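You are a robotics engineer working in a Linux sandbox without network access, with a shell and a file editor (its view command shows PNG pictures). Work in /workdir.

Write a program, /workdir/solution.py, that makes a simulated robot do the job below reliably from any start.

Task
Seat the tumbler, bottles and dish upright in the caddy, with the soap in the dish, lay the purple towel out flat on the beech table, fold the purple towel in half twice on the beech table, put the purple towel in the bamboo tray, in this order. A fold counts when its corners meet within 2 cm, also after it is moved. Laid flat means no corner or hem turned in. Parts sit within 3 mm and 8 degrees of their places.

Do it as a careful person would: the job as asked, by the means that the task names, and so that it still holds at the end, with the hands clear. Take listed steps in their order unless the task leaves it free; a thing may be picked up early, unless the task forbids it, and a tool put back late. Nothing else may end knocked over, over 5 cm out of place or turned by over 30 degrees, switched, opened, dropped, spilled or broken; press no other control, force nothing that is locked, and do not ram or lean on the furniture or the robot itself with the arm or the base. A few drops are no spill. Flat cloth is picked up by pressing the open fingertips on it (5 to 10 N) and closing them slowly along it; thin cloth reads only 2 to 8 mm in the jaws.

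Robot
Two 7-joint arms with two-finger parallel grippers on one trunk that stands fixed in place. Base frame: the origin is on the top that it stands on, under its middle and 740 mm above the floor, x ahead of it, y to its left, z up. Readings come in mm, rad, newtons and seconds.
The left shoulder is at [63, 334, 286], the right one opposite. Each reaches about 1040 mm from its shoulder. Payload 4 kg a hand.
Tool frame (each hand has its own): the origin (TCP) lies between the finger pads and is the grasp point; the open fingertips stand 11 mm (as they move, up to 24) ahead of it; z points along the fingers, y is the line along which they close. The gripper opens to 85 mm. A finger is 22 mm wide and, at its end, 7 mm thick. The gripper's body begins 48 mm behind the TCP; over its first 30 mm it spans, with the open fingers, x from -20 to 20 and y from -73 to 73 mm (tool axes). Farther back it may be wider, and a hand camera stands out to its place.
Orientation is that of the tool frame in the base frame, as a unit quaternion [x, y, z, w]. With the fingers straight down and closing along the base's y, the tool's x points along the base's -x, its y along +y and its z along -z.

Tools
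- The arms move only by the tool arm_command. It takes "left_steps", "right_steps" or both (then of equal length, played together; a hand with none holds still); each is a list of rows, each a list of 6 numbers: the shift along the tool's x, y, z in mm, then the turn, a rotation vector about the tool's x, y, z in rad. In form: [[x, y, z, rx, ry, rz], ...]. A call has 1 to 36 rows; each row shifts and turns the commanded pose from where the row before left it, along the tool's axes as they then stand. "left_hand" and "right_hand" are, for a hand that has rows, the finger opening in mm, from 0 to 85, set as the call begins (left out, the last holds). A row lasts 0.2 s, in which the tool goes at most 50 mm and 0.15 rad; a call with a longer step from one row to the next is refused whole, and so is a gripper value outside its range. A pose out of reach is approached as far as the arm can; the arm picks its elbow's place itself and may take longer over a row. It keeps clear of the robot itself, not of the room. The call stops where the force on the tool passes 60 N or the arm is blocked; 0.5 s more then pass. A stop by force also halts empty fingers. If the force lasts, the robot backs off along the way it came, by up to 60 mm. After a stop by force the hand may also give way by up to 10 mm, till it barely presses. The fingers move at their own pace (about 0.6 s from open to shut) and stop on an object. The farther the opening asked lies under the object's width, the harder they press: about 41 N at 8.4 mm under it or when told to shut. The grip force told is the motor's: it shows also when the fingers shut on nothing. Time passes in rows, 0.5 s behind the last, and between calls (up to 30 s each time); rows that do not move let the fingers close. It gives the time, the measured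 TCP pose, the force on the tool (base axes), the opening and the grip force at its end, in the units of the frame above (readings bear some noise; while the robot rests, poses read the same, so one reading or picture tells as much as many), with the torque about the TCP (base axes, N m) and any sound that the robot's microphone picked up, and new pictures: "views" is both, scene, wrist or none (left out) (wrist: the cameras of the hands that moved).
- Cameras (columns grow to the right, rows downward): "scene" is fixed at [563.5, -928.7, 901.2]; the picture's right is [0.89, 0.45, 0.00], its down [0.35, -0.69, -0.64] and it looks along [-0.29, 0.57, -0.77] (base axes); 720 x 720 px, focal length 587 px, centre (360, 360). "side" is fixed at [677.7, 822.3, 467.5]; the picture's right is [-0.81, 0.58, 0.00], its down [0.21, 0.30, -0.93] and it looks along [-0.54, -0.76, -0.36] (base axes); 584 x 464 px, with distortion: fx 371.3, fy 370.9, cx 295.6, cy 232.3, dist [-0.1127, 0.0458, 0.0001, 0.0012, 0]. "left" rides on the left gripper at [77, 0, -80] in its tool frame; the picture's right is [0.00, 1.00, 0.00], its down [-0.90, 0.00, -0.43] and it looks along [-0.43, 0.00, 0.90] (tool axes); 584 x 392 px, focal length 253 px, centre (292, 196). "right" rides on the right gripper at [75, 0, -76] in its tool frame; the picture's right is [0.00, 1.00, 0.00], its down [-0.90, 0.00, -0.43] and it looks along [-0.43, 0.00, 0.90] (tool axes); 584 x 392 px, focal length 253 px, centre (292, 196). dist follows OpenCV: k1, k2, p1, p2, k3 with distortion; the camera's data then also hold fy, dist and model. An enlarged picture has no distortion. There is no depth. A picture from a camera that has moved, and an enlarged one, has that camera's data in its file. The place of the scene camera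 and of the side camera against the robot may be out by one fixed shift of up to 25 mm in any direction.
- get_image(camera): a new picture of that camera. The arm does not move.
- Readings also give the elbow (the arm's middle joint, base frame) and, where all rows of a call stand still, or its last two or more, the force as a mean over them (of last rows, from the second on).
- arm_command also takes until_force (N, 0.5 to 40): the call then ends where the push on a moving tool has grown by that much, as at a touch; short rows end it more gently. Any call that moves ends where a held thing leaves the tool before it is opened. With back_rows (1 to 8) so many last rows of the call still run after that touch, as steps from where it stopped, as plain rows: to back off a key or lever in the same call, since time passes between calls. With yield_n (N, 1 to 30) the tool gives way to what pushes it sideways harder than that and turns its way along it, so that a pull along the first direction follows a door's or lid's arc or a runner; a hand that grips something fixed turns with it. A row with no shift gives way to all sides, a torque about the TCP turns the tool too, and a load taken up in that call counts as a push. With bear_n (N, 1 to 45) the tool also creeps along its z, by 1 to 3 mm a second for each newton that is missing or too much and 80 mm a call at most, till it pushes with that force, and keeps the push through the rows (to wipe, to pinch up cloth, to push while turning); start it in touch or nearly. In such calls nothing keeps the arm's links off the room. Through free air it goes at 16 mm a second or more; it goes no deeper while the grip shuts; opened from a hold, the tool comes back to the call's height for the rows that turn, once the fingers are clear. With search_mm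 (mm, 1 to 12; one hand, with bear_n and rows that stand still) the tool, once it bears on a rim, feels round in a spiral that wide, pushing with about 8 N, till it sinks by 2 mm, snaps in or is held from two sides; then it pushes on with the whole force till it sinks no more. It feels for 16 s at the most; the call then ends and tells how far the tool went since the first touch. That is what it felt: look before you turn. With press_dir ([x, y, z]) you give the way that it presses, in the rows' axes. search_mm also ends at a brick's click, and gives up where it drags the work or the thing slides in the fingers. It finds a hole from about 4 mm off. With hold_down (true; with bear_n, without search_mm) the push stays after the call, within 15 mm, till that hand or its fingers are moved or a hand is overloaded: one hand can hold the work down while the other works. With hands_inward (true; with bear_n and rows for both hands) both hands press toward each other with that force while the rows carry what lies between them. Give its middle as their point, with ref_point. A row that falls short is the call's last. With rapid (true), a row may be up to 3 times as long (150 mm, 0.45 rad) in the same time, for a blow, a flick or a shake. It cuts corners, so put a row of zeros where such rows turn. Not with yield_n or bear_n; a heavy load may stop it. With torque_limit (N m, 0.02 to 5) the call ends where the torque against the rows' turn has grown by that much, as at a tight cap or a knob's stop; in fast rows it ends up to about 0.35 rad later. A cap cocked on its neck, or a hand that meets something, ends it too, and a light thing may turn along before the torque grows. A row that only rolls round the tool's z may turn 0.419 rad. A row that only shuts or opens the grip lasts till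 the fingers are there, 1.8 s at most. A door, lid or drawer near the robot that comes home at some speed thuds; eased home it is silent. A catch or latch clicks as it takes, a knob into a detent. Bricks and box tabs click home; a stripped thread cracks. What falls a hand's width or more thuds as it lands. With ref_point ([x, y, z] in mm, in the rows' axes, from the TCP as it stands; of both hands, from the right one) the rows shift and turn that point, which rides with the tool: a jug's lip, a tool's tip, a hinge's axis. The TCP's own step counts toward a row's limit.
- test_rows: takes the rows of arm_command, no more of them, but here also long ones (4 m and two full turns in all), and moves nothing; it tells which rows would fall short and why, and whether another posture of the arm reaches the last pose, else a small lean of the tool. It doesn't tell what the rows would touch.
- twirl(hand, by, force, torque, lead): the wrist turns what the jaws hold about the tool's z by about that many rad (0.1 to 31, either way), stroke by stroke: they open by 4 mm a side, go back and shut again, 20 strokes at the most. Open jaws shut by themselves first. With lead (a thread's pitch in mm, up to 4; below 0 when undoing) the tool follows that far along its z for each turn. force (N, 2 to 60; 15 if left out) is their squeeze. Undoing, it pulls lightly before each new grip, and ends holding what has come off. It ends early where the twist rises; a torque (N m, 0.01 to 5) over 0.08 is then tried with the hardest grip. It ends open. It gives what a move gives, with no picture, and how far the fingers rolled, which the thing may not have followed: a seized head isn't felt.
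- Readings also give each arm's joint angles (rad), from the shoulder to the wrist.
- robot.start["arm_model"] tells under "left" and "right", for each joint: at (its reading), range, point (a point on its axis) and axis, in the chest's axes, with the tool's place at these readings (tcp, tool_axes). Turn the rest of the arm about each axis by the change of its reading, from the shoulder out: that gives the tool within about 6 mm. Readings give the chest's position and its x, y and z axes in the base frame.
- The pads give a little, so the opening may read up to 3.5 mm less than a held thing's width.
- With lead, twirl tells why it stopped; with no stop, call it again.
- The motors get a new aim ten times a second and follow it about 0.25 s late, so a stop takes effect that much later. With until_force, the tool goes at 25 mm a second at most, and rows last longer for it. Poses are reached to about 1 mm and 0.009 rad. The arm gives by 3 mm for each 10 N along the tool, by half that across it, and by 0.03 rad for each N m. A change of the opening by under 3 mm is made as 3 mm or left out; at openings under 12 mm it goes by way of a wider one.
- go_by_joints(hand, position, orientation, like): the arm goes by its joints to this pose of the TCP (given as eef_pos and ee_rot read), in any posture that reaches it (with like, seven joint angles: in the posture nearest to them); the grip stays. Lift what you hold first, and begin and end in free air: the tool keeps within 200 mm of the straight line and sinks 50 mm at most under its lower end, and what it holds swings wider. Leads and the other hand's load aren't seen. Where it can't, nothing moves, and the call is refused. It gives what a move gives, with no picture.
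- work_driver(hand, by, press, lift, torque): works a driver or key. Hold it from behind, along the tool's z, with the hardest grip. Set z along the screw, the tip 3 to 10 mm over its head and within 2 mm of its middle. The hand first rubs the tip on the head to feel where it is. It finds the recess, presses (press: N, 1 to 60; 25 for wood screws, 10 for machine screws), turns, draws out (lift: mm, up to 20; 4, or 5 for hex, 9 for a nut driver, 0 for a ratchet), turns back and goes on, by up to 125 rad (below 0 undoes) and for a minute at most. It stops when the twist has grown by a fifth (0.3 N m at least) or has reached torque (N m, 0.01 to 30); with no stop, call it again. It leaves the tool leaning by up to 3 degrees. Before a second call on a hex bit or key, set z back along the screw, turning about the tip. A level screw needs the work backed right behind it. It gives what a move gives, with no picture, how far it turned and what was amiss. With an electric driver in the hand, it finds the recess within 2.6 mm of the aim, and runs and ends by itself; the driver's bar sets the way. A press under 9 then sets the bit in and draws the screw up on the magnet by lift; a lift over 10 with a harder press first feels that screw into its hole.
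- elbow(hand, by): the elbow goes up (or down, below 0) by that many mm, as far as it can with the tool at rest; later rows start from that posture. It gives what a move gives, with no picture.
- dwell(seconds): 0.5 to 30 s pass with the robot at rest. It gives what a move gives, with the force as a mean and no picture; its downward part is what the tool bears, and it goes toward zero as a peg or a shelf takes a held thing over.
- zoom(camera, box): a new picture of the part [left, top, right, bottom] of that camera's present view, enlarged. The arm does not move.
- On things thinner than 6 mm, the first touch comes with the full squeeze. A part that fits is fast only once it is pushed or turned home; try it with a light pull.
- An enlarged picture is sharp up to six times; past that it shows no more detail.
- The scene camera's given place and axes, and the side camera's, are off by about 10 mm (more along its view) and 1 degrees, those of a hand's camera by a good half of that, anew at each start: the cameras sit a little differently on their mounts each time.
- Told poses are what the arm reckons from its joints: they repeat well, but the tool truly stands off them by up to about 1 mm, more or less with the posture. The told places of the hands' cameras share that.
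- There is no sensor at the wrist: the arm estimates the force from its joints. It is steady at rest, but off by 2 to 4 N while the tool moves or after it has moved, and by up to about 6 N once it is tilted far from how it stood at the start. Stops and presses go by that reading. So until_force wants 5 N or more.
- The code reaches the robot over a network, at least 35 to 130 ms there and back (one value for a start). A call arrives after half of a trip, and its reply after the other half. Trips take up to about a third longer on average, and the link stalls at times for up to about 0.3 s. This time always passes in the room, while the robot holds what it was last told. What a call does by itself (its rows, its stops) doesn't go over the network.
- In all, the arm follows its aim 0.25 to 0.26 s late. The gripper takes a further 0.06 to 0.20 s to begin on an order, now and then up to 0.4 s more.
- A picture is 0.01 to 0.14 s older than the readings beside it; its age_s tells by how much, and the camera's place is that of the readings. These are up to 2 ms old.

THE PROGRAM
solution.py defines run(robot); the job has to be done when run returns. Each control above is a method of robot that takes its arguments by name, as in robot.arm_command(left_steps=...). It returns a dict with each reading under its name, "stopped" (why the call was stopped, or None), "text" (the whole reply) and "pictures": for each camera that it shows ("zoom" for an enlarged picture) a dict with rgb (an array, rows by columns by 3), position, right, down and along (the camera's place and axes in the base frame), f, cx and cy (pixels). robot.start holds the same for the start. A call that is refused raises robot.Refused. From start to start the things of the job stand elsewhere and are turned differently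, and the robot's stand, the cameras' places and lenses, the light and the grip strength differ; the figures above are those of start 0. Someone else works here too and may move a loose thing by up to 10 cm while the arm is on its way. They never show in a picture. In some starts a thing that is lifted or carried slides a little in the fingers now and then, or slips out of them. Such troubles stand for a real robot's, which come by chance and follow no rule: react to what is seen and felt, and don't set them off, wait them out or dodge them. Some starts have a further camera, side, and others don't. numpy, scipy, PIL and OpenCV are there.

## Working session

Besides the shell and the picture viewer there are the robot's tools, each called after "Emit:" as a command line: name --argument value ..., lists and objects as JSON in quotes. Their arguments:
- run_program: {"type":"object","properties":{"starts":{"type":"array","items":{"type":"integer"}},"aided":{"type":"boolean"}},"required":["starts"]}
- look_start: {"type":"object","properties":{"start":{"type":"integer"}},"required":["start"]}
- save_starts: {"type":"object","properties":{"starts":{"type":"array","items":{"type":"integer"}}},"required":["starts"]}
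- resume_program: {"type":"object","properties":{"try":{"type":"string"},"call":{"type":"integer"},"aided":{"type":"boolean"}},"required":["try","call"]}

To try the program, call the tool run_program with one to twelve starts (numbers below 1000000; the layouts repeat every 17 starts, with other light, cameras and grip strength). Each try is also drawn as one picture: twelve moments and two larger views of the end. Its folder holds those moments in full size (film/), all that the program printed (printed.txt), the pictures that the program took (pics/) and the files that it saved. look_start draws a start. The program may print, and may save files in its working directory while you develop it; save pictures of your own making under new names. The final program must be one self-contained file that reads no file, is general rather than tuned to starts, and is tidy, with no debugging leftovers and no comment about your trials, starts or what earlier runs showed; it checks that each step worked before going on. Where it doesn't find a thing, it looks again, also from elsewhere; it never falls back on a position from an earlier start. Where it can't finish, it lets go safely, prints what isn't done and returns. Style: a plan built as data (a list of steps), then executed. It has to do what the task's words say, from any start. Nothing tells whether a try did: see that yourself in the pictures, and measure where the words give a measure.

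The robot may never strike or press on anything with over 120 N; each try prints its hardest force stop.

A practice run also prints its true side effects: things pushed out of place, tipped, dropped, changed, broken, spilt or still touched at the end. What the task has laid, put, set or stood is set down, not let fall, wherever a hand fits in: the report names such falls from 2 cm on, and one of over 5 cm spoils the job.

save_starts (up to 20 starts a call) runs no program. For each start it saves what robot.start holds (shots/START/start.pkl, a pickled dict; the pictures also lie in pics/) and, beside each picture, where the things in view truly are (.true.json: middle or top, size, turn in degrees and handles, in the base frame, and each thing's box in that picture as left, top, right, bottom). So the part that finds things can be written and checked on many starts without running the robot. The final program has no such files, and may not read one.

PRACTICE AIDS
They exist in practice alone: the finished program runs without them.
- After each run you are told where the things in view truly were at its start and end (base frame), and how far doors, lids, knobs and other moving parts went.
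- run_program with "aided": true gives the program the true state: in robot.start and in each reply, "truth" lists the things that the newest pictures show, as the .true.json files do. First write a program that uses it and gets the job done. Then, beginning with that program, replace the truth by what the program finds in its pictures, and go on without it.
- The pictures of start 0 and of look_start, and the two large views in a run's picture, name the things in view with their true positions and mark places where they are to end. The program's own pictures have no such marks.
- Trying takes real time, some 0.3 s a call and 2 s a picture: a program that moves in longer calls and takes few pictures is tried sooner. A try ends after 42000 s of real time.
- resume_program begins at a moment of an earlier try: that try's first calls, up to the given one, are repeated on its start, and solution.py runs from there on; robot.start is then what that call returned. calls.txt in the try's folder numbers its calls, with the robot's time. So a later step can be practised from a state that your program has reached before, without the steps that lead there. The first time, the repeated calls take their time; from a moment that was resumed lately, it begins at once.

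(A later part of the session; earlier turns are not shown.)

```bash
mkdir -p /workdir/dev && cd /workdir && cat > dev/base0.py <<'EOF'
import numpy as np, cv2, pickle, time
from scipy.spatial.transform import Rotation as Rot
np.set_printoptions(precision=1, suppress=True, linewidth=160)
DOWN = np.diag([-1., 1., -1.])
def down(yaw=0., pitch=0.):
    return Rot.from_euler('z', yaw, degrees=True).as_matrix() @ DOWN @ Rot.from_euler('y', pitch, degrees=True).as_matrix()
class Rig:
    def __init__(s, robot):
        s.robot = robot; s.last = dict(robot.start); s.n=0
    def pos(s, h): return np.array(s.last[h + '_eef_pos'], float)
    def rot(s, h): return Rot.from_quat(s.last[h + '_ee_rot']).as_matrix()
    def call(s, name, **k):
        r = getattr(s.robot, name)(**k)
        s.last.update(r)
        return r
    def rows(s, p, R, poses):
        out = []
        for q, S in poses:
            out.append([*map(float, R.T @ (q - p)), *map(float, Rot.from_matrix(R.T @ S).as_rotvec())])
            p, R = q, S
        return out
    def move(s, step=40., turn=0.13, **k):
        goals = {h: k.pop(h) for h in ('left', 'right') if h in k}
        paths = {}
        cur = {h: (s.pos(h), s.rot(h)) for h in goals}
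        goals = {h: (g if isinstance(g, list) else [g]) for h, g in goals.items()}
        paths = {h: [] for h in goals}
        at = dict(cur)
        for i in range(len(next(iter(goals.values())))):
            n = 1; seg = {}
            for h in goals:
                q, S = goals[h][i]; q = np.array(q, float)
                S = at[h][1] if S is None else S
                rv = Rot.from_matrix(at[h][1].T @ S).as_rotvec()
                n = max(n, int(np.ceil(np.linalg.norm(q - at[h][0]) / step)), int(np.ceil(np.linalg.norm(rv) / turn)))
                seg[h] = (at[h], q, rv); at[h] = (q, S)
            for h in goals:
                (p, R), q, rv = seg[h]
                paths[h] += [(p + (q - p) * j / n, R @ Rot.from_rotvec(rv * j / n).as_matrix()) for j in range(1, n + 1)]
        rows = {h: s.rows(*cur[h], paths[h]) for h in goals}
        N = len(next(iter(rows.values())))
        for i in range(0, N, 36):
            r = s.call('arm_command', **{h + '_steps': rows[h][i:i + 36] for h in goals}, **k)
            if r['stopped']:
                print('STOP', r['stopped']); break
        return r
    def grip(s, h, w, n=1, **k):
        return s.call('arm_command', **{h + '_steps': [[0] * 6] * n, h + '_hand': w}, **k)
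    def pic(s, cam, box=None, name=None):
        r = s.call('zoom', camera=cam, box=box) if box else s.call('get_image', camera=cam)
        p = r['pictures']['zoom' if box else cam]
        if name:
            pickle.dump(dict(p, truth=r.get('truth'), last={k:v for k,v in s.last.items() if k!='pictures'}), open(name + '.pkl', 'wb'))
        return p
    def towel(s):
        for t in s.last.get('truth', []):
            if 'towel' in t['name'] and 'own_corners' in t: return t
EOF
cat dev/base0.py > solution.py; cat >> solution.py <<'EOF'
def run(robot):
    g = Rig(robot)
    t=time.time()
    r=g.move(left=((330,-100,260),down()), right=((330,-500,260),down()))
    print(r['text'], time.time()-t); print(r.keys())
    p=g.pic('left',name='l0'); print(p['rgb'].shape, time.time()-t)
    p=g.pic('left',[120,0,420,240],name='l1'); print({k:(v.shape if k=='rgb' else v) for k,v in p.items()}, time.time()-t)
    print(g.last['text'])
    p=g.pic('right',name='r0')
    p=g.pic('right',[0,0,584,392],name='r1');print({k:(v.shape if k=='rgb' else v) for k,v in p.items()})
    p=g.pic('right',[300,0,460,240],name='r2');print({k:(v.shape if k=='rgb' else v) for k,v in p.items()})
    r=g.move(left=((330,100,300),down()), right=((290,-370,140),down(90)))
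    print(r['text'], time.time()-t)
    p=g.pic('right',[0,0,584,392],name='r3')
    print(g.last['truth'])
    print(robot.test_rows(left_steps=[[0,0,-500,0,0,0]]))
EOF
```

```text
(no output)
```

Emit:
run_program --starts '[0]' --aided true

```text
start 0: the program ran to its end; ended at 6 s after 9 calls; force stops 0; side effects: none; picture: runs/002_start0/film.png
truly, at the start (base frame, mm): bamboo caddy middle [273.0, -367.0, 22.0], turned -72.0 degrees; teal tumbler middle [206.0, -563.0, 50.0], turned -65.0 degrees; travel bottle middle [280.0, -485.0, 47.0], turned 92.0 degrees; travel bottle middle [292.0, -544.0, 47.0], turned 147.0 degrees; travel bottle middle [409.0, -617.0, 15.0], turned -173.0 degrees; china soap dish middle [474.0, -509.0, 15.0], turned 9.0 degrees; pink guest soap middle [357.0, -483.0, 20.0], turned 92.0 degrees; purple towel middle [302.0, -131.0, 22.0], its own corners [[408.0, -120.0, 3.0], [247.0, -200.0, 3.0], [180.0, -143.0, 14.0], [431.0, -62.0, 5.0]], 25% lying open; beech table top [180.0, -105.0, 0.0], turned 90.0 degrees; towel tray top [390.0, 270.0, 6.0], turned 80.0 degrees
truly, at the end (base frame, mm): bamboo caddy middle [273.0, -367.0, 22.0], turned -72.0 degrees; teal tumbler middle [206.0, -563.0, 50.0], turned -65.0 degrees; travel bottle middle [280.0, -485.0, 47.0], turned 92.0 degrees; travel bottle middle [292.0, -544.0, 47.0], turned 147.0 degrees; travel bottle middle [409.0, -617.0, 15.0], turned -173.0 degrees; china soap dish middle [474.0, -509.0, 15.0], turned 9.0 degrees; pink guest soap middle [357.0, -483.0, 20.0], turned 92.0 degrees; purple towel middle [302.0, -131.0, 22.0], its own corners [[408.0, -120.0, 3.0], [247.0, -200.0, 3.0], [180.0, -143.0, 14.0], [431.0, -62.0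, 5.0]], 25% lying open; beech table top [180.0, -105.0, 0.0], turned 90.0 degrees; towel tray top [390.0, 270.0, 6.0], turned 80.0 degrees; grey parts board middle [331.0, -464.0, 3.0], turned 92.0 degrees; bamboo tray middle [390.0, 270.0, 18.0], turned 80.0 degrees
name': 'towel tray', 'top': [390.0, 270.0, 6.0], 'size': [188.0, 288.0], 'yaw': 80.0}, {'name': 'grey parts board', 'centre': [331.0, -464.0, 3.0], 'size': [210.0, 320.0, 6.0], 'yaw': 92.0, 'tilt': 0, 'foot_top_z': [0.0, 6.0]}, {'name': 'bamboo tray', 'centre': [390.0, 270.0, 18.0], 'size': [200.0, 300.0, 35.0], 'yaw': 80.0, 'tilt': 0, 'foot_top_z': [0.0, 35.0]}]
{'stopped': None, 'text': 'left hand would fall short: row 1 (row 1: joint 6 at its end (1 is at the shoulder); short by 265.0 mm and 0.0 rad; no clear posture reaches the last pose from here)', 'left hand would fall short': 'row 1 (row 1: joint 6 at its end (1 is at the shoulder); short by 265.0 mm and 0.0 rad; no clear posture reaches the last pose from here)', 'truth': [{'name': 'bamboo caddy', 'centre': [273.0, -367.0, 22.0], 'size': [74.0, 290.0, 32.0], 'yaw': -72.0, 'tilt': 0, 'foot_top_z': [6.0, 38.0]}, {'name': 'teal tumbler', 'centre': [206.0, -563.0, 50.0], 'size': [54.0, 54.0, 88.0], 'yaw': -65.0, 'tilt': 0, 'foot_top_z': [6.0, 94.0]}, {'name': 'travel bottle', 'centre': [280.0, -485.0, 47.0], 'size': [30.0, 30.0, 82.0], 'yaw': 92.0, 'tilt': 0, 'foot_top_z': [6.0, 88.0]}, {'name': 'travel bottle', 'centre': [292.0, -544.0, 47.0], 'size': [30.0, 30.0, 82.0], 'yaw': 147.0, 'tilt': 0, 'foot_top_z': [6.0, 88.0]}, {'name': 'travel bottle', 'centre': [409.0, -617.0, 15.0], 'size': [30.0, 30.0, 82.0], 'yaw': -173.0, 'tilt': 90, 'foot_top_z': [-4.0, 35.0]}, {'name': 'china soap dish', 'centre': [474.0, -509.0, 15.0], 'size': [54.0, 76.0, 18.0],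 'yaw': 9.0, 'tilt': 0, 'foot_top_z': [6.0, 24.0]}, {'name': 'pink guest soap', 'centre': [357.0, -483.0, 20.0], 'size': [38.0, 58.0, 28.0], 'yaw': 92.0, 'tilt': 0, 'foot_top_z': [6.0, 34.0]}, {'name': 'purple towel', 'centre': [302.0, -131.0, 22.0], 'corners': [[449.0, -93.0, 3.0], [286.0, -36.0, 45.0], [189.0, -192.0, 7.0], [365.0, -214.0, 18.0]], 'top_z': 70.0, 'own_corners': [[408.0, -120.0, 3.0], [247.0, -200.0, 3.0], [180.0, -143.0, 14.0], [431.0, -62.0, 5.0]], 'lies_open': 0.25}, {'name': 'beech table', 'top': [180.0, -105.0, 0.0], 'size': [1190.0, 780.0], 'yaw': 90.0}, {'name': 'towel tray', 'top': [390.0, 270.0, 6.0], 'size': [188.0, 288.0], 'yaw': 80.0}, {'name': 'grey parts board', 'centre': [331.0, -464.0, 3.0], 'size': [210.0, 320.0, 6.0], 'yaw': 92.0, 'tilt': 0, 'foot_top_z': [0.0, 6.0]}, {'name': 'bamboo tray', 'centre': [390.0, 270.0, 18.0], 'size': [200.0, 300.0, 35.0], 'yaw': 80.0, 'tilt': 0, 'foot_top_z': [0.0, 35.0]}], 'pictures': {}}
```

```bash
cd /workdir; ls -R runs/002_start0 | head -50; cut -c1-400 runs/002_start0/printed.txt | head -70; cat runs/002_start0/calls.txt
```

```text
runs/002_start0:
calls.txt
film
film.png
l0.pkl
l1.pkl
pics
printed.txt
r0.pkl
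r1.pkl
r2.pkl
r3.pkl
solution.py

runs/002_start0/film:
00_0s.png
01_0s.png
02_0s.png
03_6s.png
04_6s.png
05_6s.png
06_6s.png
07_6s.png
08_6s.png
09_6s.png
10_6s.png
11_6s.png

runs/002_start0/pics:
000_left.json
000_left.png
000_right.json
000_right.png
000_scene.json
000_scene.png
000_side.json
000_side.png
002_left.json
002_left.png
003_zoom.json
003_zoom.png
004_right.json
004_right.png
005_zoom.json
005_zoom.png
006_zoom.json
006_zoom.png
009_zoom.json
009_zoom.png
time: 2.4
left_eef_pos: [329.6, -99.8, 260.3]
left_ee_rot: [0.001, 1.0, 0.0, 0.001]
left_contact_force: [0.6, -2.1, 0.8]
left_torque: [0.57, 0.13, 0.07]
left_opening: 85.1
left_grip_force: 0.0
left_joint angles: [0.85, 0.525, -0.269, 1.328, 0.14, 1.306, 2.025]
left_elbow: [202.2, 177.0, 651.0]
right_eef_pos: [329.9, -499.8, 259.9]
right_ee_rot: [-0.001, 1.0, -0.001, 0.0]
right_contact_force: [1.1, -0.8, 0.1]
right_torque: [0.15, 0.0, -0.07]
right_opening: 85.1
right_grip_force: 0.0
right_joint angles: [0.038, 0.082, 0.656, 1.951, -0.054, 1.126, -2.501]
right_elbow: [98.1, -335.0, 705.0]
left joints allow a turn about the tool's z of: [1.745, -5.934]
right joints allow a turn about the tool's z of: [0.524, -5.585]
chest position: [-0.1, -0.0, 285.8]
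chest axes: [[1.0, 0.0, 0.0], [0.0, 1.0, 0.0], [0.0, 0.0, 1.0]] 8.225782632827759
dict_keys(['stopped', 'text', 'time', 'left_eef_pos', 'left_ee_rot', 'left_contact_force', 'left_torque', 'left_opening', 'left_grip_force', 'left_joint angles', 'left_elbow', 'right_eef_pos', 'right_ee_rot', 'right_contact_force', 'right_torque', 'right_opening', 'right_grip_force', 'right_joint angles', 'right_elbow', "left joints allow a turn about the tool's z of", "right joints allow a turn a
(392, 584, 3) 9.548283576965332
{'position': array([253.1, -98.9, 339.6]), 'right': array([ 0.,  1., -0.]), 'down': array([ 0.9, -0. ,  0.4]), 'along': array([ 0.4, -0. , -0.9]), 'f': 413.0, 'cx': 327.9, 'cy': 320.1, 'age_s': 0.027, 'rgb': (392, 584, 3)} 10.751722574234009
1.63 times; it has an f, cx and cy of its own
{'position': array([ 255. , -500.4,  335.8]), 'right': array([-0.,  1., -0.]), 'down': array([0.9, 0. , 0.4]), 'along': array([ 0.4, -0. , -0.9]), 'f': 252.9, 'cx': 292.0, 'cy': 196.0, 'age_s': 0.042, 'rgb': (392, 584, 3)}
{'position': array([ 255. , -500.4,  335.8]), 'right': array([-0.,  1., -0.]), 'down': array([0.9, 0. , 0.4]), 'along': array([ 0.4, -0. , -0.9]), 'f': 413.0, 'cx': 148.3, 'cy': 320.1, 'age_s': 0.029, 'rgb': (392, 584, 3)}
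time: 6.2
left_eef_pos: [329.4, 100.4, 300.7]
left_ee_rot: [0.001, 1.0, -0.001, 0.001]
left_contact_force: [0.4, -1.2, 0.5]
left_torque: [0.25, -0.03, -0.09]
left_opening: 85.1
left_grip_force: 0.1
left_joint angles: [0.51, 0.134, -0.218, 1.738, 0.03, 1.271, 2.407]
left_elbow: [111.0, 308.0, 702.9]
right_eef_pos: [289.3, -369.5, 140.1]
right_ee_rot: [-0.706, 0.708, 0.001, 0.0]
right_contact_force: [1.5, -1.2, -0.2]
right_torque: [0.25, 0.13, 0.0]
right_opening: 85.1
right_grip_force: 0.0
right_joint angles: [0.15, 0.112, 0.363, 2.407, -0.07, 0.634, -1.304]
right_elbow: [109.0, -328.2, 704.1]
left joints allow a turn about the tool's z of: [0.698, -5.585]
right joints allow a turn about the tool's z of: [3.491, -4.538]
chest position: [-0.1, -0.0, 285.8]
chest axes: [[1.0, 0.0, 0.0], [0.0, 1.0, 0.0], [0.0, 0.0, 1.0]] 25.781717777252197
[{'name': 'bamboo caddy', 'centre': [273.0, -367.0, 22.0], 'size': [74.0, 290.0, 32.0], 'yaw': -72.0, 'tilt': 0, 'foot_top_z': [6.0, 38.0]}, {'name': 'teal tumbler', 'centre': [206.0, -563.0, 50.0], 'size': [54.0, 54.0, 88.0], 'yaw': -65.0, 'tilt': 0, 'foot_top_z': [6.0, 94.0]}, {'name': 'travel bottle', 'centre': [280.0, -485.0, 47.0], 'size': [30.0, 30.0, 82.0], 'yaw': 92.0, 'tilt': 0, 'foot_top
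{'stopped': None, 'text': 'left hand would fall short: row 1 (row 1: joint 6 at its end (1 is at the shoulder); short by 265.0 mm and 0.0 rad; no clear posture reaches the last pose from here)', 'left hand would fall short': 'row 1 (row 1: joint 6 at its end (1 is at the shoulder); short by 265.0 mm and 0.0 rad; no clear posture reaches the last pose from here)', 'truth': [{'name': 'bamboo caddy',
1 2.4 s arm_command
2 2.5 s get_image
3 2.6 s zoom
4 2.8 s get_image
5 2.9 s zoom
6 3.0 s zoom
7 6.2 s arm_command
8 6.3 s zoom
9 6.4 s test_rows
```

```bash
cd /workdir; cat > dev/mont.py <<'EOF'
import sys, cv2, numpy as np
# mont.py out cols scale files...
out, cols, sc = sys.argv[1], int(sys.argv[2]), float(sys.argv[3])
ims=[]
for f in sys.argv[4:]:
    im=cv2.imread(f)
    im=cv2.resize(im,None,fx=sc,fy=sc,interpolation=cv2.INTER_AREA if sc<1 else cv2.INTER_CUBIC)
    cv2.putText(im,f.split('/')[-1][:-4],(3,14),0,0.5,(0,255,255),1)
    ims.append(im)
h=max(i.shape[0] for i in ims); w=max(i.shape[1] for i in ims)
rows=(len(ims)+cols-1)//cols
W=np.zeros((rows*h,cols*w,3),np.uint8)
for k,i in enumerate(ims): W[k//cols*h:k//cols*h+i.shape[0],k%cols*w:k%cols*w+i.shape[1]]=i
cv2.imwrite(out,W)
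EOF
P=runs/002_start0/pics; python3 dev/mont.py /tmp/a.png 2 1.3 $P/002_left.png $P/003_zoom.png $P/004_right.png $P/009_zoom.png
```

```text
(no output)
```

View /tmp/a.png

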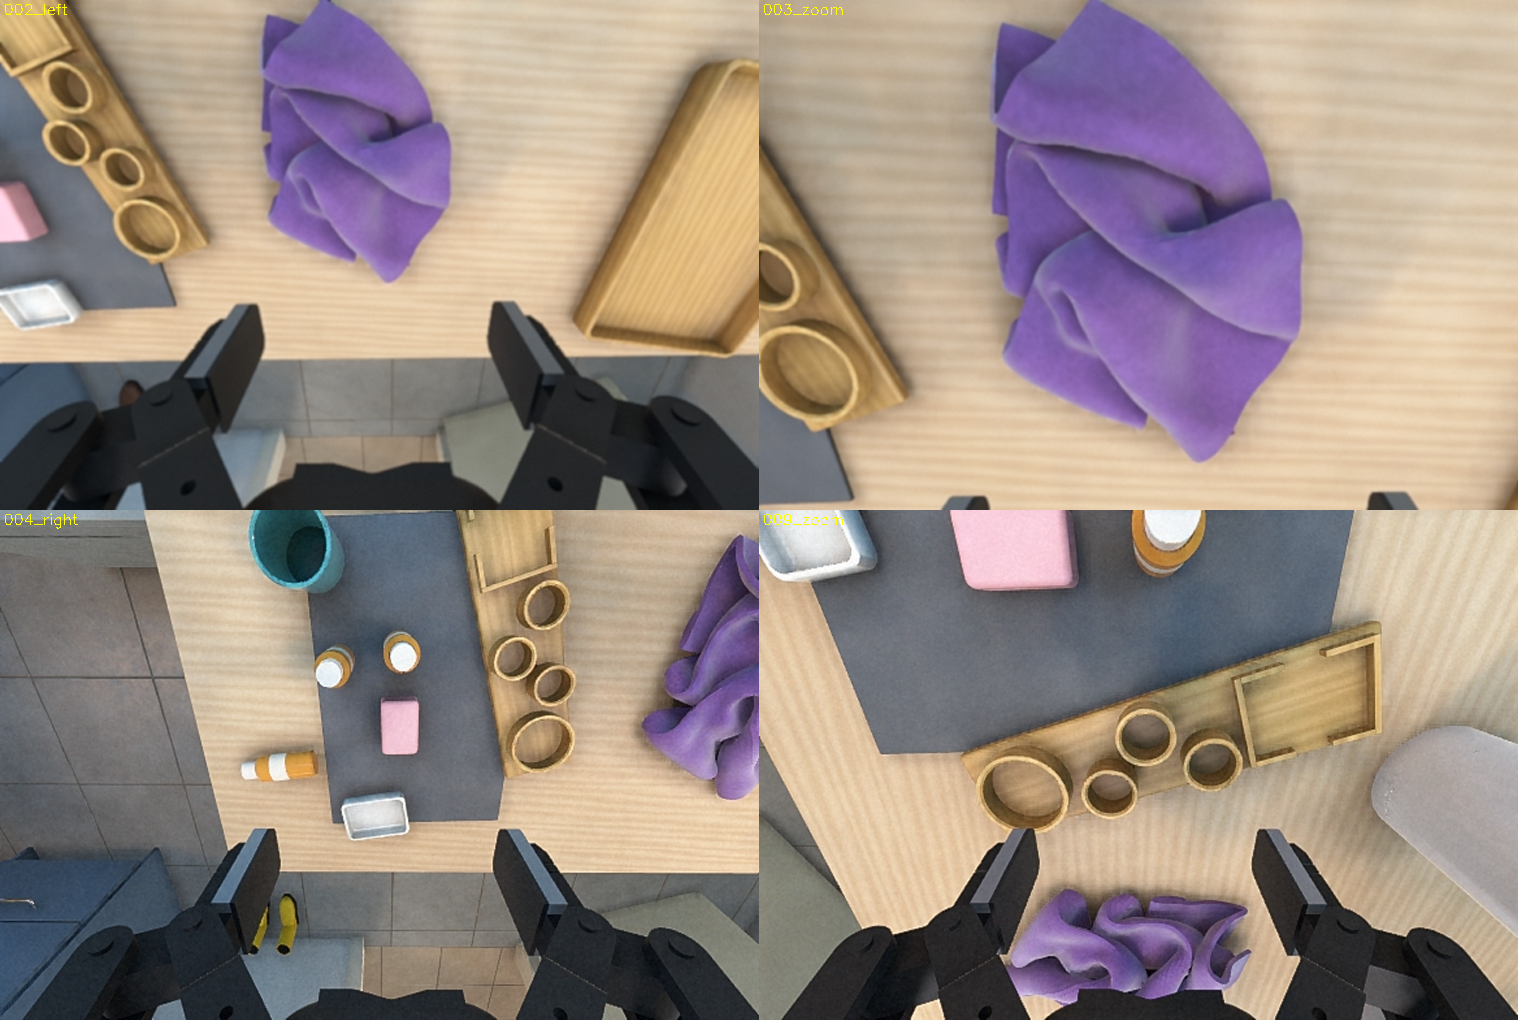

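```bash
cd /workdir; cat >> dev/base0.py <<'EOF'
    def say(s, h, tag=''):
        l=s.last
        print(f"{tag} t={l['time']:.1f} real={time.time()-T0:.0f}", s.pos(h), 'F', l[h+'_contact_force'], 'open', l[h+'_opening'], l[h+'_grip_force'], l['stopped'], (s.towel() or {}).get('own_corners'), (s.towel() or {}).get('lies_open'))
T0=time.time()
def ext(w): return 24-(56.9-np.sqrt(3266-(w/2-5.5)**2))
EOF
cat dev/base0.py > solution.py; cat >> solution.py <<'EOF'
def run(robot):
    g = Rig(robot)
    g.pic('scene')
    g.move(left=[((230,-140,200),down()),((195,-140,80),down())], right=[((330,-500,300),down())]*2, left_hand=45)
    g.say('left','above')
    g.move(left=((195,-140,35),None),step=15); g.say('left','near')
    g.move(left=((195,-140,10),None),step=4,until_force=6); g.say('left','touch')
    g.pic('left')
    g.grip('left',0,n=5,bear_n=7); g.say('left','shut')
    g.pic('left')
    g.move(left=[((200,-140,150),None),((330,-60,400),down(0,-30))],step=30); g.say('left','up')
    g.pic('scene')
    g.move(left=[((330,-60,660),down(0,-60))],step=30); g.say('left','up')
    print(g.last['text'])
    g.pic('scene');g.pic('side'); g.say('left','up')
    g.move(right=((330,-450,330),down(90,-60)))
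    g.pic('right'); g.say('right')
EOF
```

```text
(no output)
```

Emit:
run_program --starts '[0]' --aided true

```text
start 0: the program ran to its end; ended at 19 s after 14 calls; force stops 0; side effects: purple towel is still touched; picture: runs/003_start0/film.png
truly, at the start (base frame, mm): bamboo caddy middle [273.0, -367.0, 22.0], turned -72.0 degrees; teal tumbler middle [206.0, -563.0, 50.0], turned -65.0 degrees; travel bottle middle [280.0, -485.0, 47.0], turned 92.0 degrees; travel bottle middle [292.0, -544.0, 47.0], turned 147.0 degrees; travel bottle middle [409.0, -617.0, 15.0], turned -173.0 degrees; china soap dish middle [474.0, -509.0, 15.0], turned 9.0 degrees; pink guest soap middle [357.0, -483.0, 20.0], turned 92.0 degrees; purple towel middle [302.0, -131.0, 22.0], its own corners [[408.0, -120.0, 3.0], [247.0, -200.0, 3.0], [180.0, -143.0, 14.0], [431.0, -62.0, 5.0]], 25% lying open; beech table top [180.0, -105.0, 0.0], turned 90.0 degrees; towel tray top [390.0, 270.0, 6.0], turned 80.0 degrees
truly, at the end (base frame, mm): bamboo caddy middle [273.0, -367.0, 22.0], turned -72.0 degrees; teal tumbler middle [206.0, -563.0, 50.0], turned -65.0 degrees; travel bottle middle [280.0, -485.0, 47.0], turned 92.0 degrees; travel bottle middle [292.0, -544.0, 47.0], turned 147.0 degrees; travel bottle middle [409.0, -617.0, 15.0], turned -173.0 degrees; china soap dish middle [474.0, -509.0, 15.0], turned 9.0 degrees; pink guest soap middle [357.0, -483.0, 20.0], turned 92.0 degrees; purple towel middle [371.0, -56.0, 464.0], its own corners [[387.0, -92.0, 199.0], [409.0, -110.0, 539.0], [332.0, -63.0, 626.0], [365.0, 3.0, 238.0]], 9% lying open; beech table top [180.0, -105.0, 0.0], turned 90.0 degrees; towel tray top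 [390.0, 270.0, 6.0], turned 80.0 degrees; grey parts board middle [331.0, -464.0, 3.0], turned 92.0 degrees
above t=3.4 real=14 [ 194.  -140.2   80.2] F [0.7, -2.2, 0.8] open 45.3 0.0 None [[408.0, -120.0, 3.0], [247.0, -200.0, 3.0], [180.0, -143.0, 14.0], [431.0, -62.0, 5.0]] 0.25
near t=4.8 real=26 [ 194.4 -139.7   35.9] F [-0.6, -1.2, 3.6] open 45.5 0.0 None [[408.0, -120.0, 3.0], [247.0, -201.0, 3.0], [174.0, -139.0, 6.0], [431.0, -62.0, 5.0]] 0.25
STOP stopped in row 3 (left hand): the force on the tool changed by as much as was asked; the commanded pose now lies on the row's line, as far along as the tool got
touch t=6.1 real=43 [ 195.6 -140.5   32.2] F [-0.5, -0.5, 4.9] open 45.5 0.5 stopped in row 3 (left hand): the force on the tool changed by as much as was asked; the commanded pose now lies on the row's line, as far along as the tool got [[408.0, -120.0, 3.0], [247.0, -201.0, 3.0], [174.0, -139.0, 5.0], [431.0, -62.0, 5.0]] 0.26
shut t=9.2 real=92 [ 194.9 -140.6   36.6] F [-3.0, -0.5, 7.6] open 7.1 36.7 None [[408.0, -120.0, 3.0], [249.0, -204.0, 3.0], [168.0, -143.0, 18.0], [432.0, -62.0, 5.0]] 0.26
up t=12.8 real=143 [332.6 -58.8 395.7] F [-1.1, -3.6, -1.1] open 6.4 32.4 None [[409.0, -121.0, 3.0], [374.0, -108.0, 248.0], [318.0, -61.0, 366.0], [398.0, 41.0, 3.0]] 0.11
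up t=15.3 real=184 [329.2 -61.6 659.8] F [-5.3, -2.3, -3.3] open 6.4 32.2 None [[385.0, -92.0, 199.0], [408.0, -113.0, 539.0], [331.0, -64.0, 627.0], [384.0, 20.0, 241.0]] 0.09
time: 15.3
left_eef_pos: [329.2, -61.6, 659.8]
left_ee_rot: [0.0, 0.866, 0.002, 0.499]
left_contact_force: [-5.3, -2.3, -3.3]
left_torque: [0.46, -0.45, 0.56]
left_opening: 6.4
left_grip_force: 32.2
left_joint angles: [1.475, 0.253, -0.14, 0.923, 1.127, 1.791, 1.911]
left_elbow: [75.2, 226.9, 693.1]
right_eef_pos: [329.7, -500.1, 300.0]
right_ee_rot: [0.0, 1.0, 0.0, 0.0]
right_contact_force: [0.3, -1.5, -0.9]
right_torque: [0.28, -0.14, -0.01]
right_opening: 85.1
right_grip_force: 0.2
right_joint angles: [0.031, 0.037, 0.627, 1.854, -0.023, 1.258, -2.539]
right_elbow: [80.0, -336.0, 706.1]
left joints allow a turn about the tool's z of: [1.047, -4.887]
chest position: [-0.1, -0.0, 285.8]
chest axes: [[1.0, 0.0, 0.0], [0.0, 1.0, 0.0], [0.0, 0.0, 1.0]]
up t=15.3 real=190 [329.2 -61.6 659.8] F [-5.3, -2.3, -3.3] open 6.4 32.2 None [[375.0, -94.0, 199.0], [408.0, -104.0, 538.0], [332.0, -63.0, 626.0], [356.0, -5.0, 238.0]] 0.08
 t=19.2 real=247 [ 329.5 -450.1  329.9] F [-0.8, -1.8, -2.3] open 85.1 0.0 None [[386.0, -91.0, 199.0], [409.0, -110.0, 539.0], [332.0, -63.0, 626.0], [365.0, 2.0, 238.0]] 0.09
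```

```bash
cd /workdir; which gcc g++ cc clang; python3 -c "import numba" ; python3 -c "import mujoco"; python3 -c "import skimage"; python3 -c "import torch";python3 -c "import matplotlib"; P=runs/003_start0/pics; ls $P; python3 dev/mont.py /tmp/a.png 3 0.9 $P/005_left.png $P/007_left.png $P/014_right.png $P/009_scene.png $P/011_scene.png $P/012_side.png
```

```text
000_left.json
000_left.png
000_right.json
000_right.png
000_scene.json
000_scene.png
000_side.json
000_side.png
001_scene.json
001_scene.png
006_left.json
006_left.png
008_left.json
008_left.png
011_scene.json
011_scene.png
013_scene.json
013_scene.png
014_side.json
014_side.png
016_right.json
016_right.pngwhich: no gcc in (/usr/local/sbin:/usr/local/bin:/usr/sbin:/usr/bin:/sbin:/bin)
which: no g++ in (/usr/local/sbin:/usr/local/bin:/usr/sbin:/usr/bin:/sbin:/bin)
which: no cc in (/usr/local/sbin:/usr/local/bin:/usr/sbin:/usr/bin:/sbin:/bin)
which: no clang in (/usr/local/sbin:/usr/local/bin:/usr/sbin:/usr/bin:/sbin:/bin)
Traceback (most recent call last):
  File "<string>", line 1, in <module>
    import numba
ModuleNotFoundError: No module named 'numba'
Traceback (most recent call last):
  File "<string>", line 1, in <module>
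    import skimage
ModuleNotFoundError: No module named 'skimage'
Traceback (most recent call last):
  File "<string>", line 1, in <module>
    import torch
ModuleNotFoundError: No module named 'torch'
Traceback (most recent call last):
  File "<string>", line 1, in <module>
    import matplotlib
ModuleNotFoundError: No module named 'matplotlib'
[ WARN:0@0.010] global loadsave.cpp:275 findDecoder imread_('runs/003_start0/pics/005_left.png'): can't open/read file: check file path/integrity
Traceback (most recent call last):
  File "/workdir/dev/mont.py", line 7, in <module>
    im=cv2.resize(im,None,fx=sc,fy=sc,interpolation=cv2.INTER_AREA if sc<1 else cv2.INTER_CUBIC)
cv2.error: OpenCV(4.12.0) /io/opencv/modules/imgproc/src/resize.cpp:4208: error: (-215:Assertion failed) !ssize.empty() in function 'resize'
```

View /tmp/a.png

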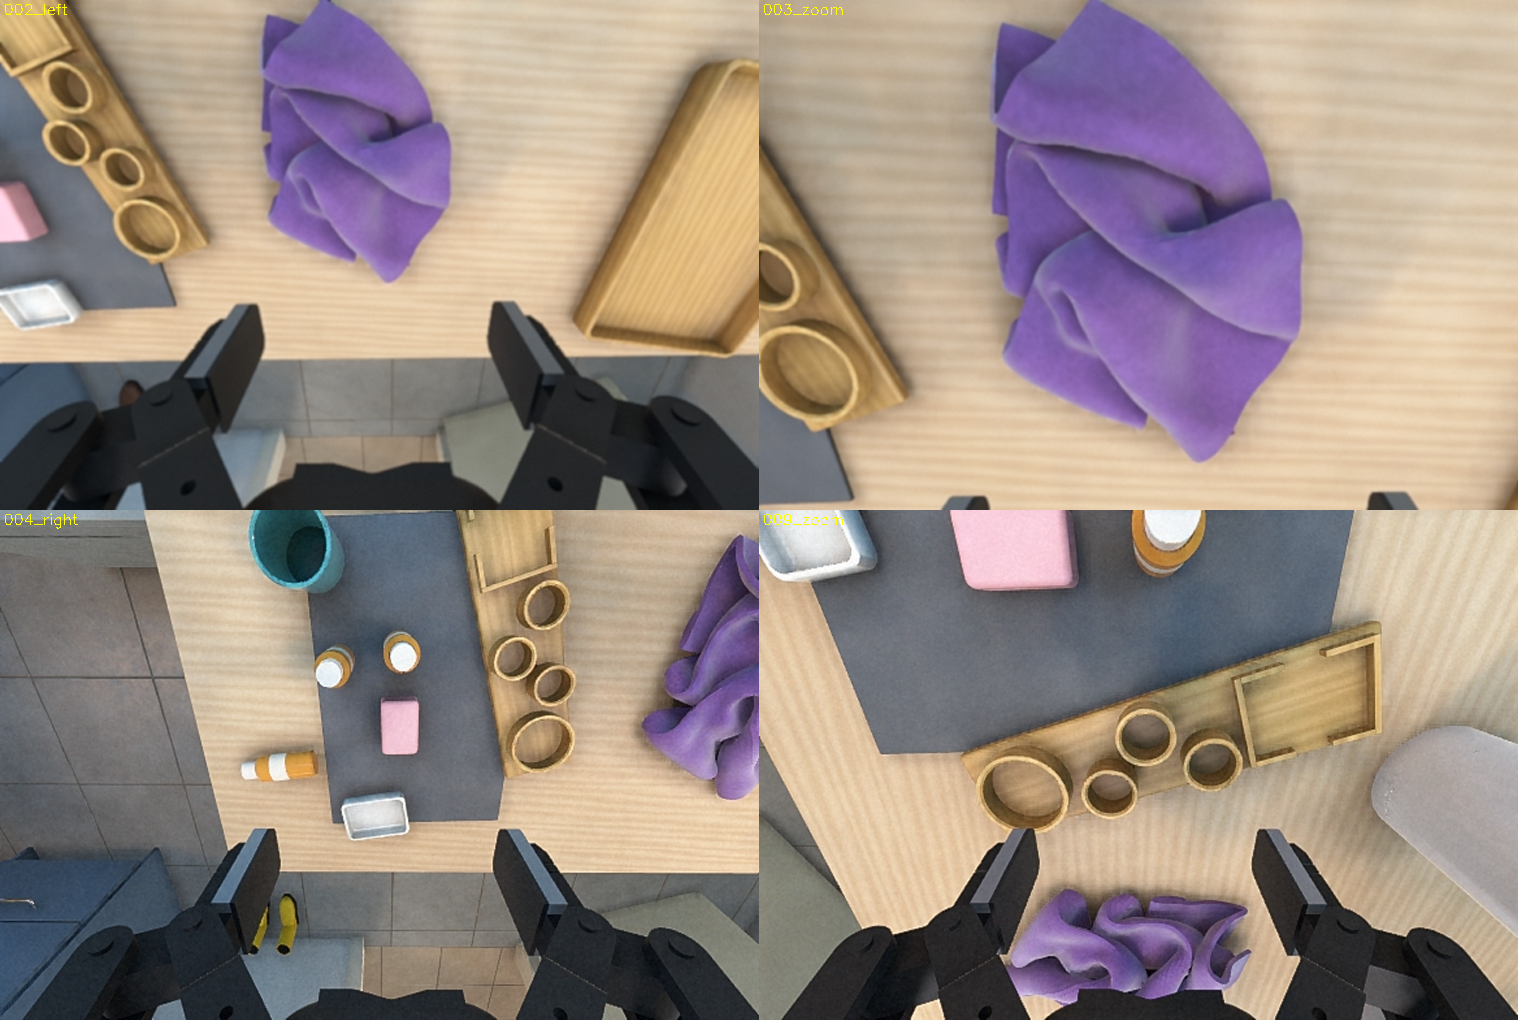

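View /tmp/a.png

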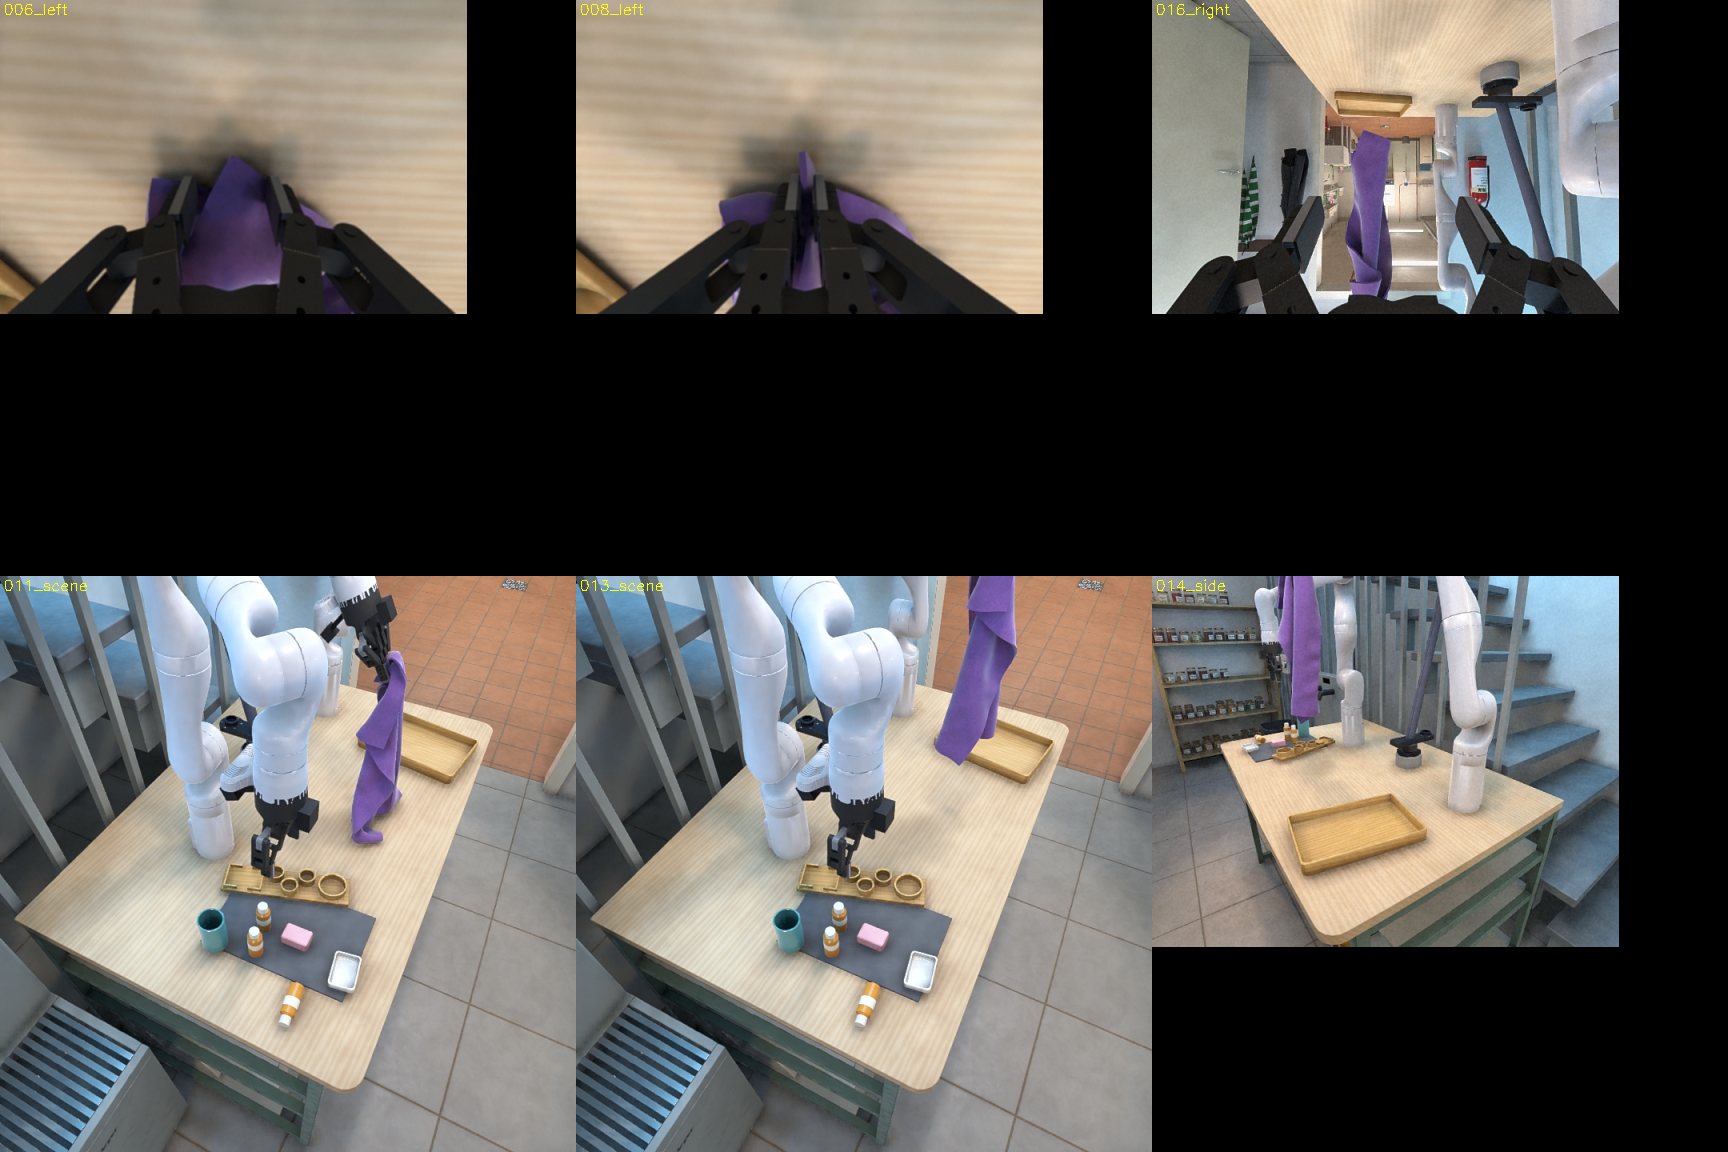

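```bash
cd /workdir
cat dev/base0.py > solution.py; cat >> solution.py <<'EOF'
def run(robot):
    g = Rig(robot)
    T={t['name']:t for t in robot.start['truth']}
    dy=T['purple towel']['centre'][1]+131
    D=np.array([0,dy,0])
    seq=[(((340,-520,330),0,0),((330,80,330),0,0)),
         (((350,-560,340),90,0),((380,60,330),90,0)),
         (((430,-500,270),180,0),((430,120,270),180,0)),
         (((420,-600,220),120,-20),((450,20,220),110,-20)),
         ]
    for i,(r,l) in enumerate(seq):
        g.move(right=(r[0]+D,down(*r[1:])),left=(l[0]+D,down(*l[1:])),step=48,turn=0.149)
        g.say('right'); g.say('left'); print(g.last['right_joint angles'],g.last['left_joint angles'])
        g.pic('right',name=f'r{i}'); g.pic('left',name=f'l{i}')
EOF
```

```text
(no output)
```

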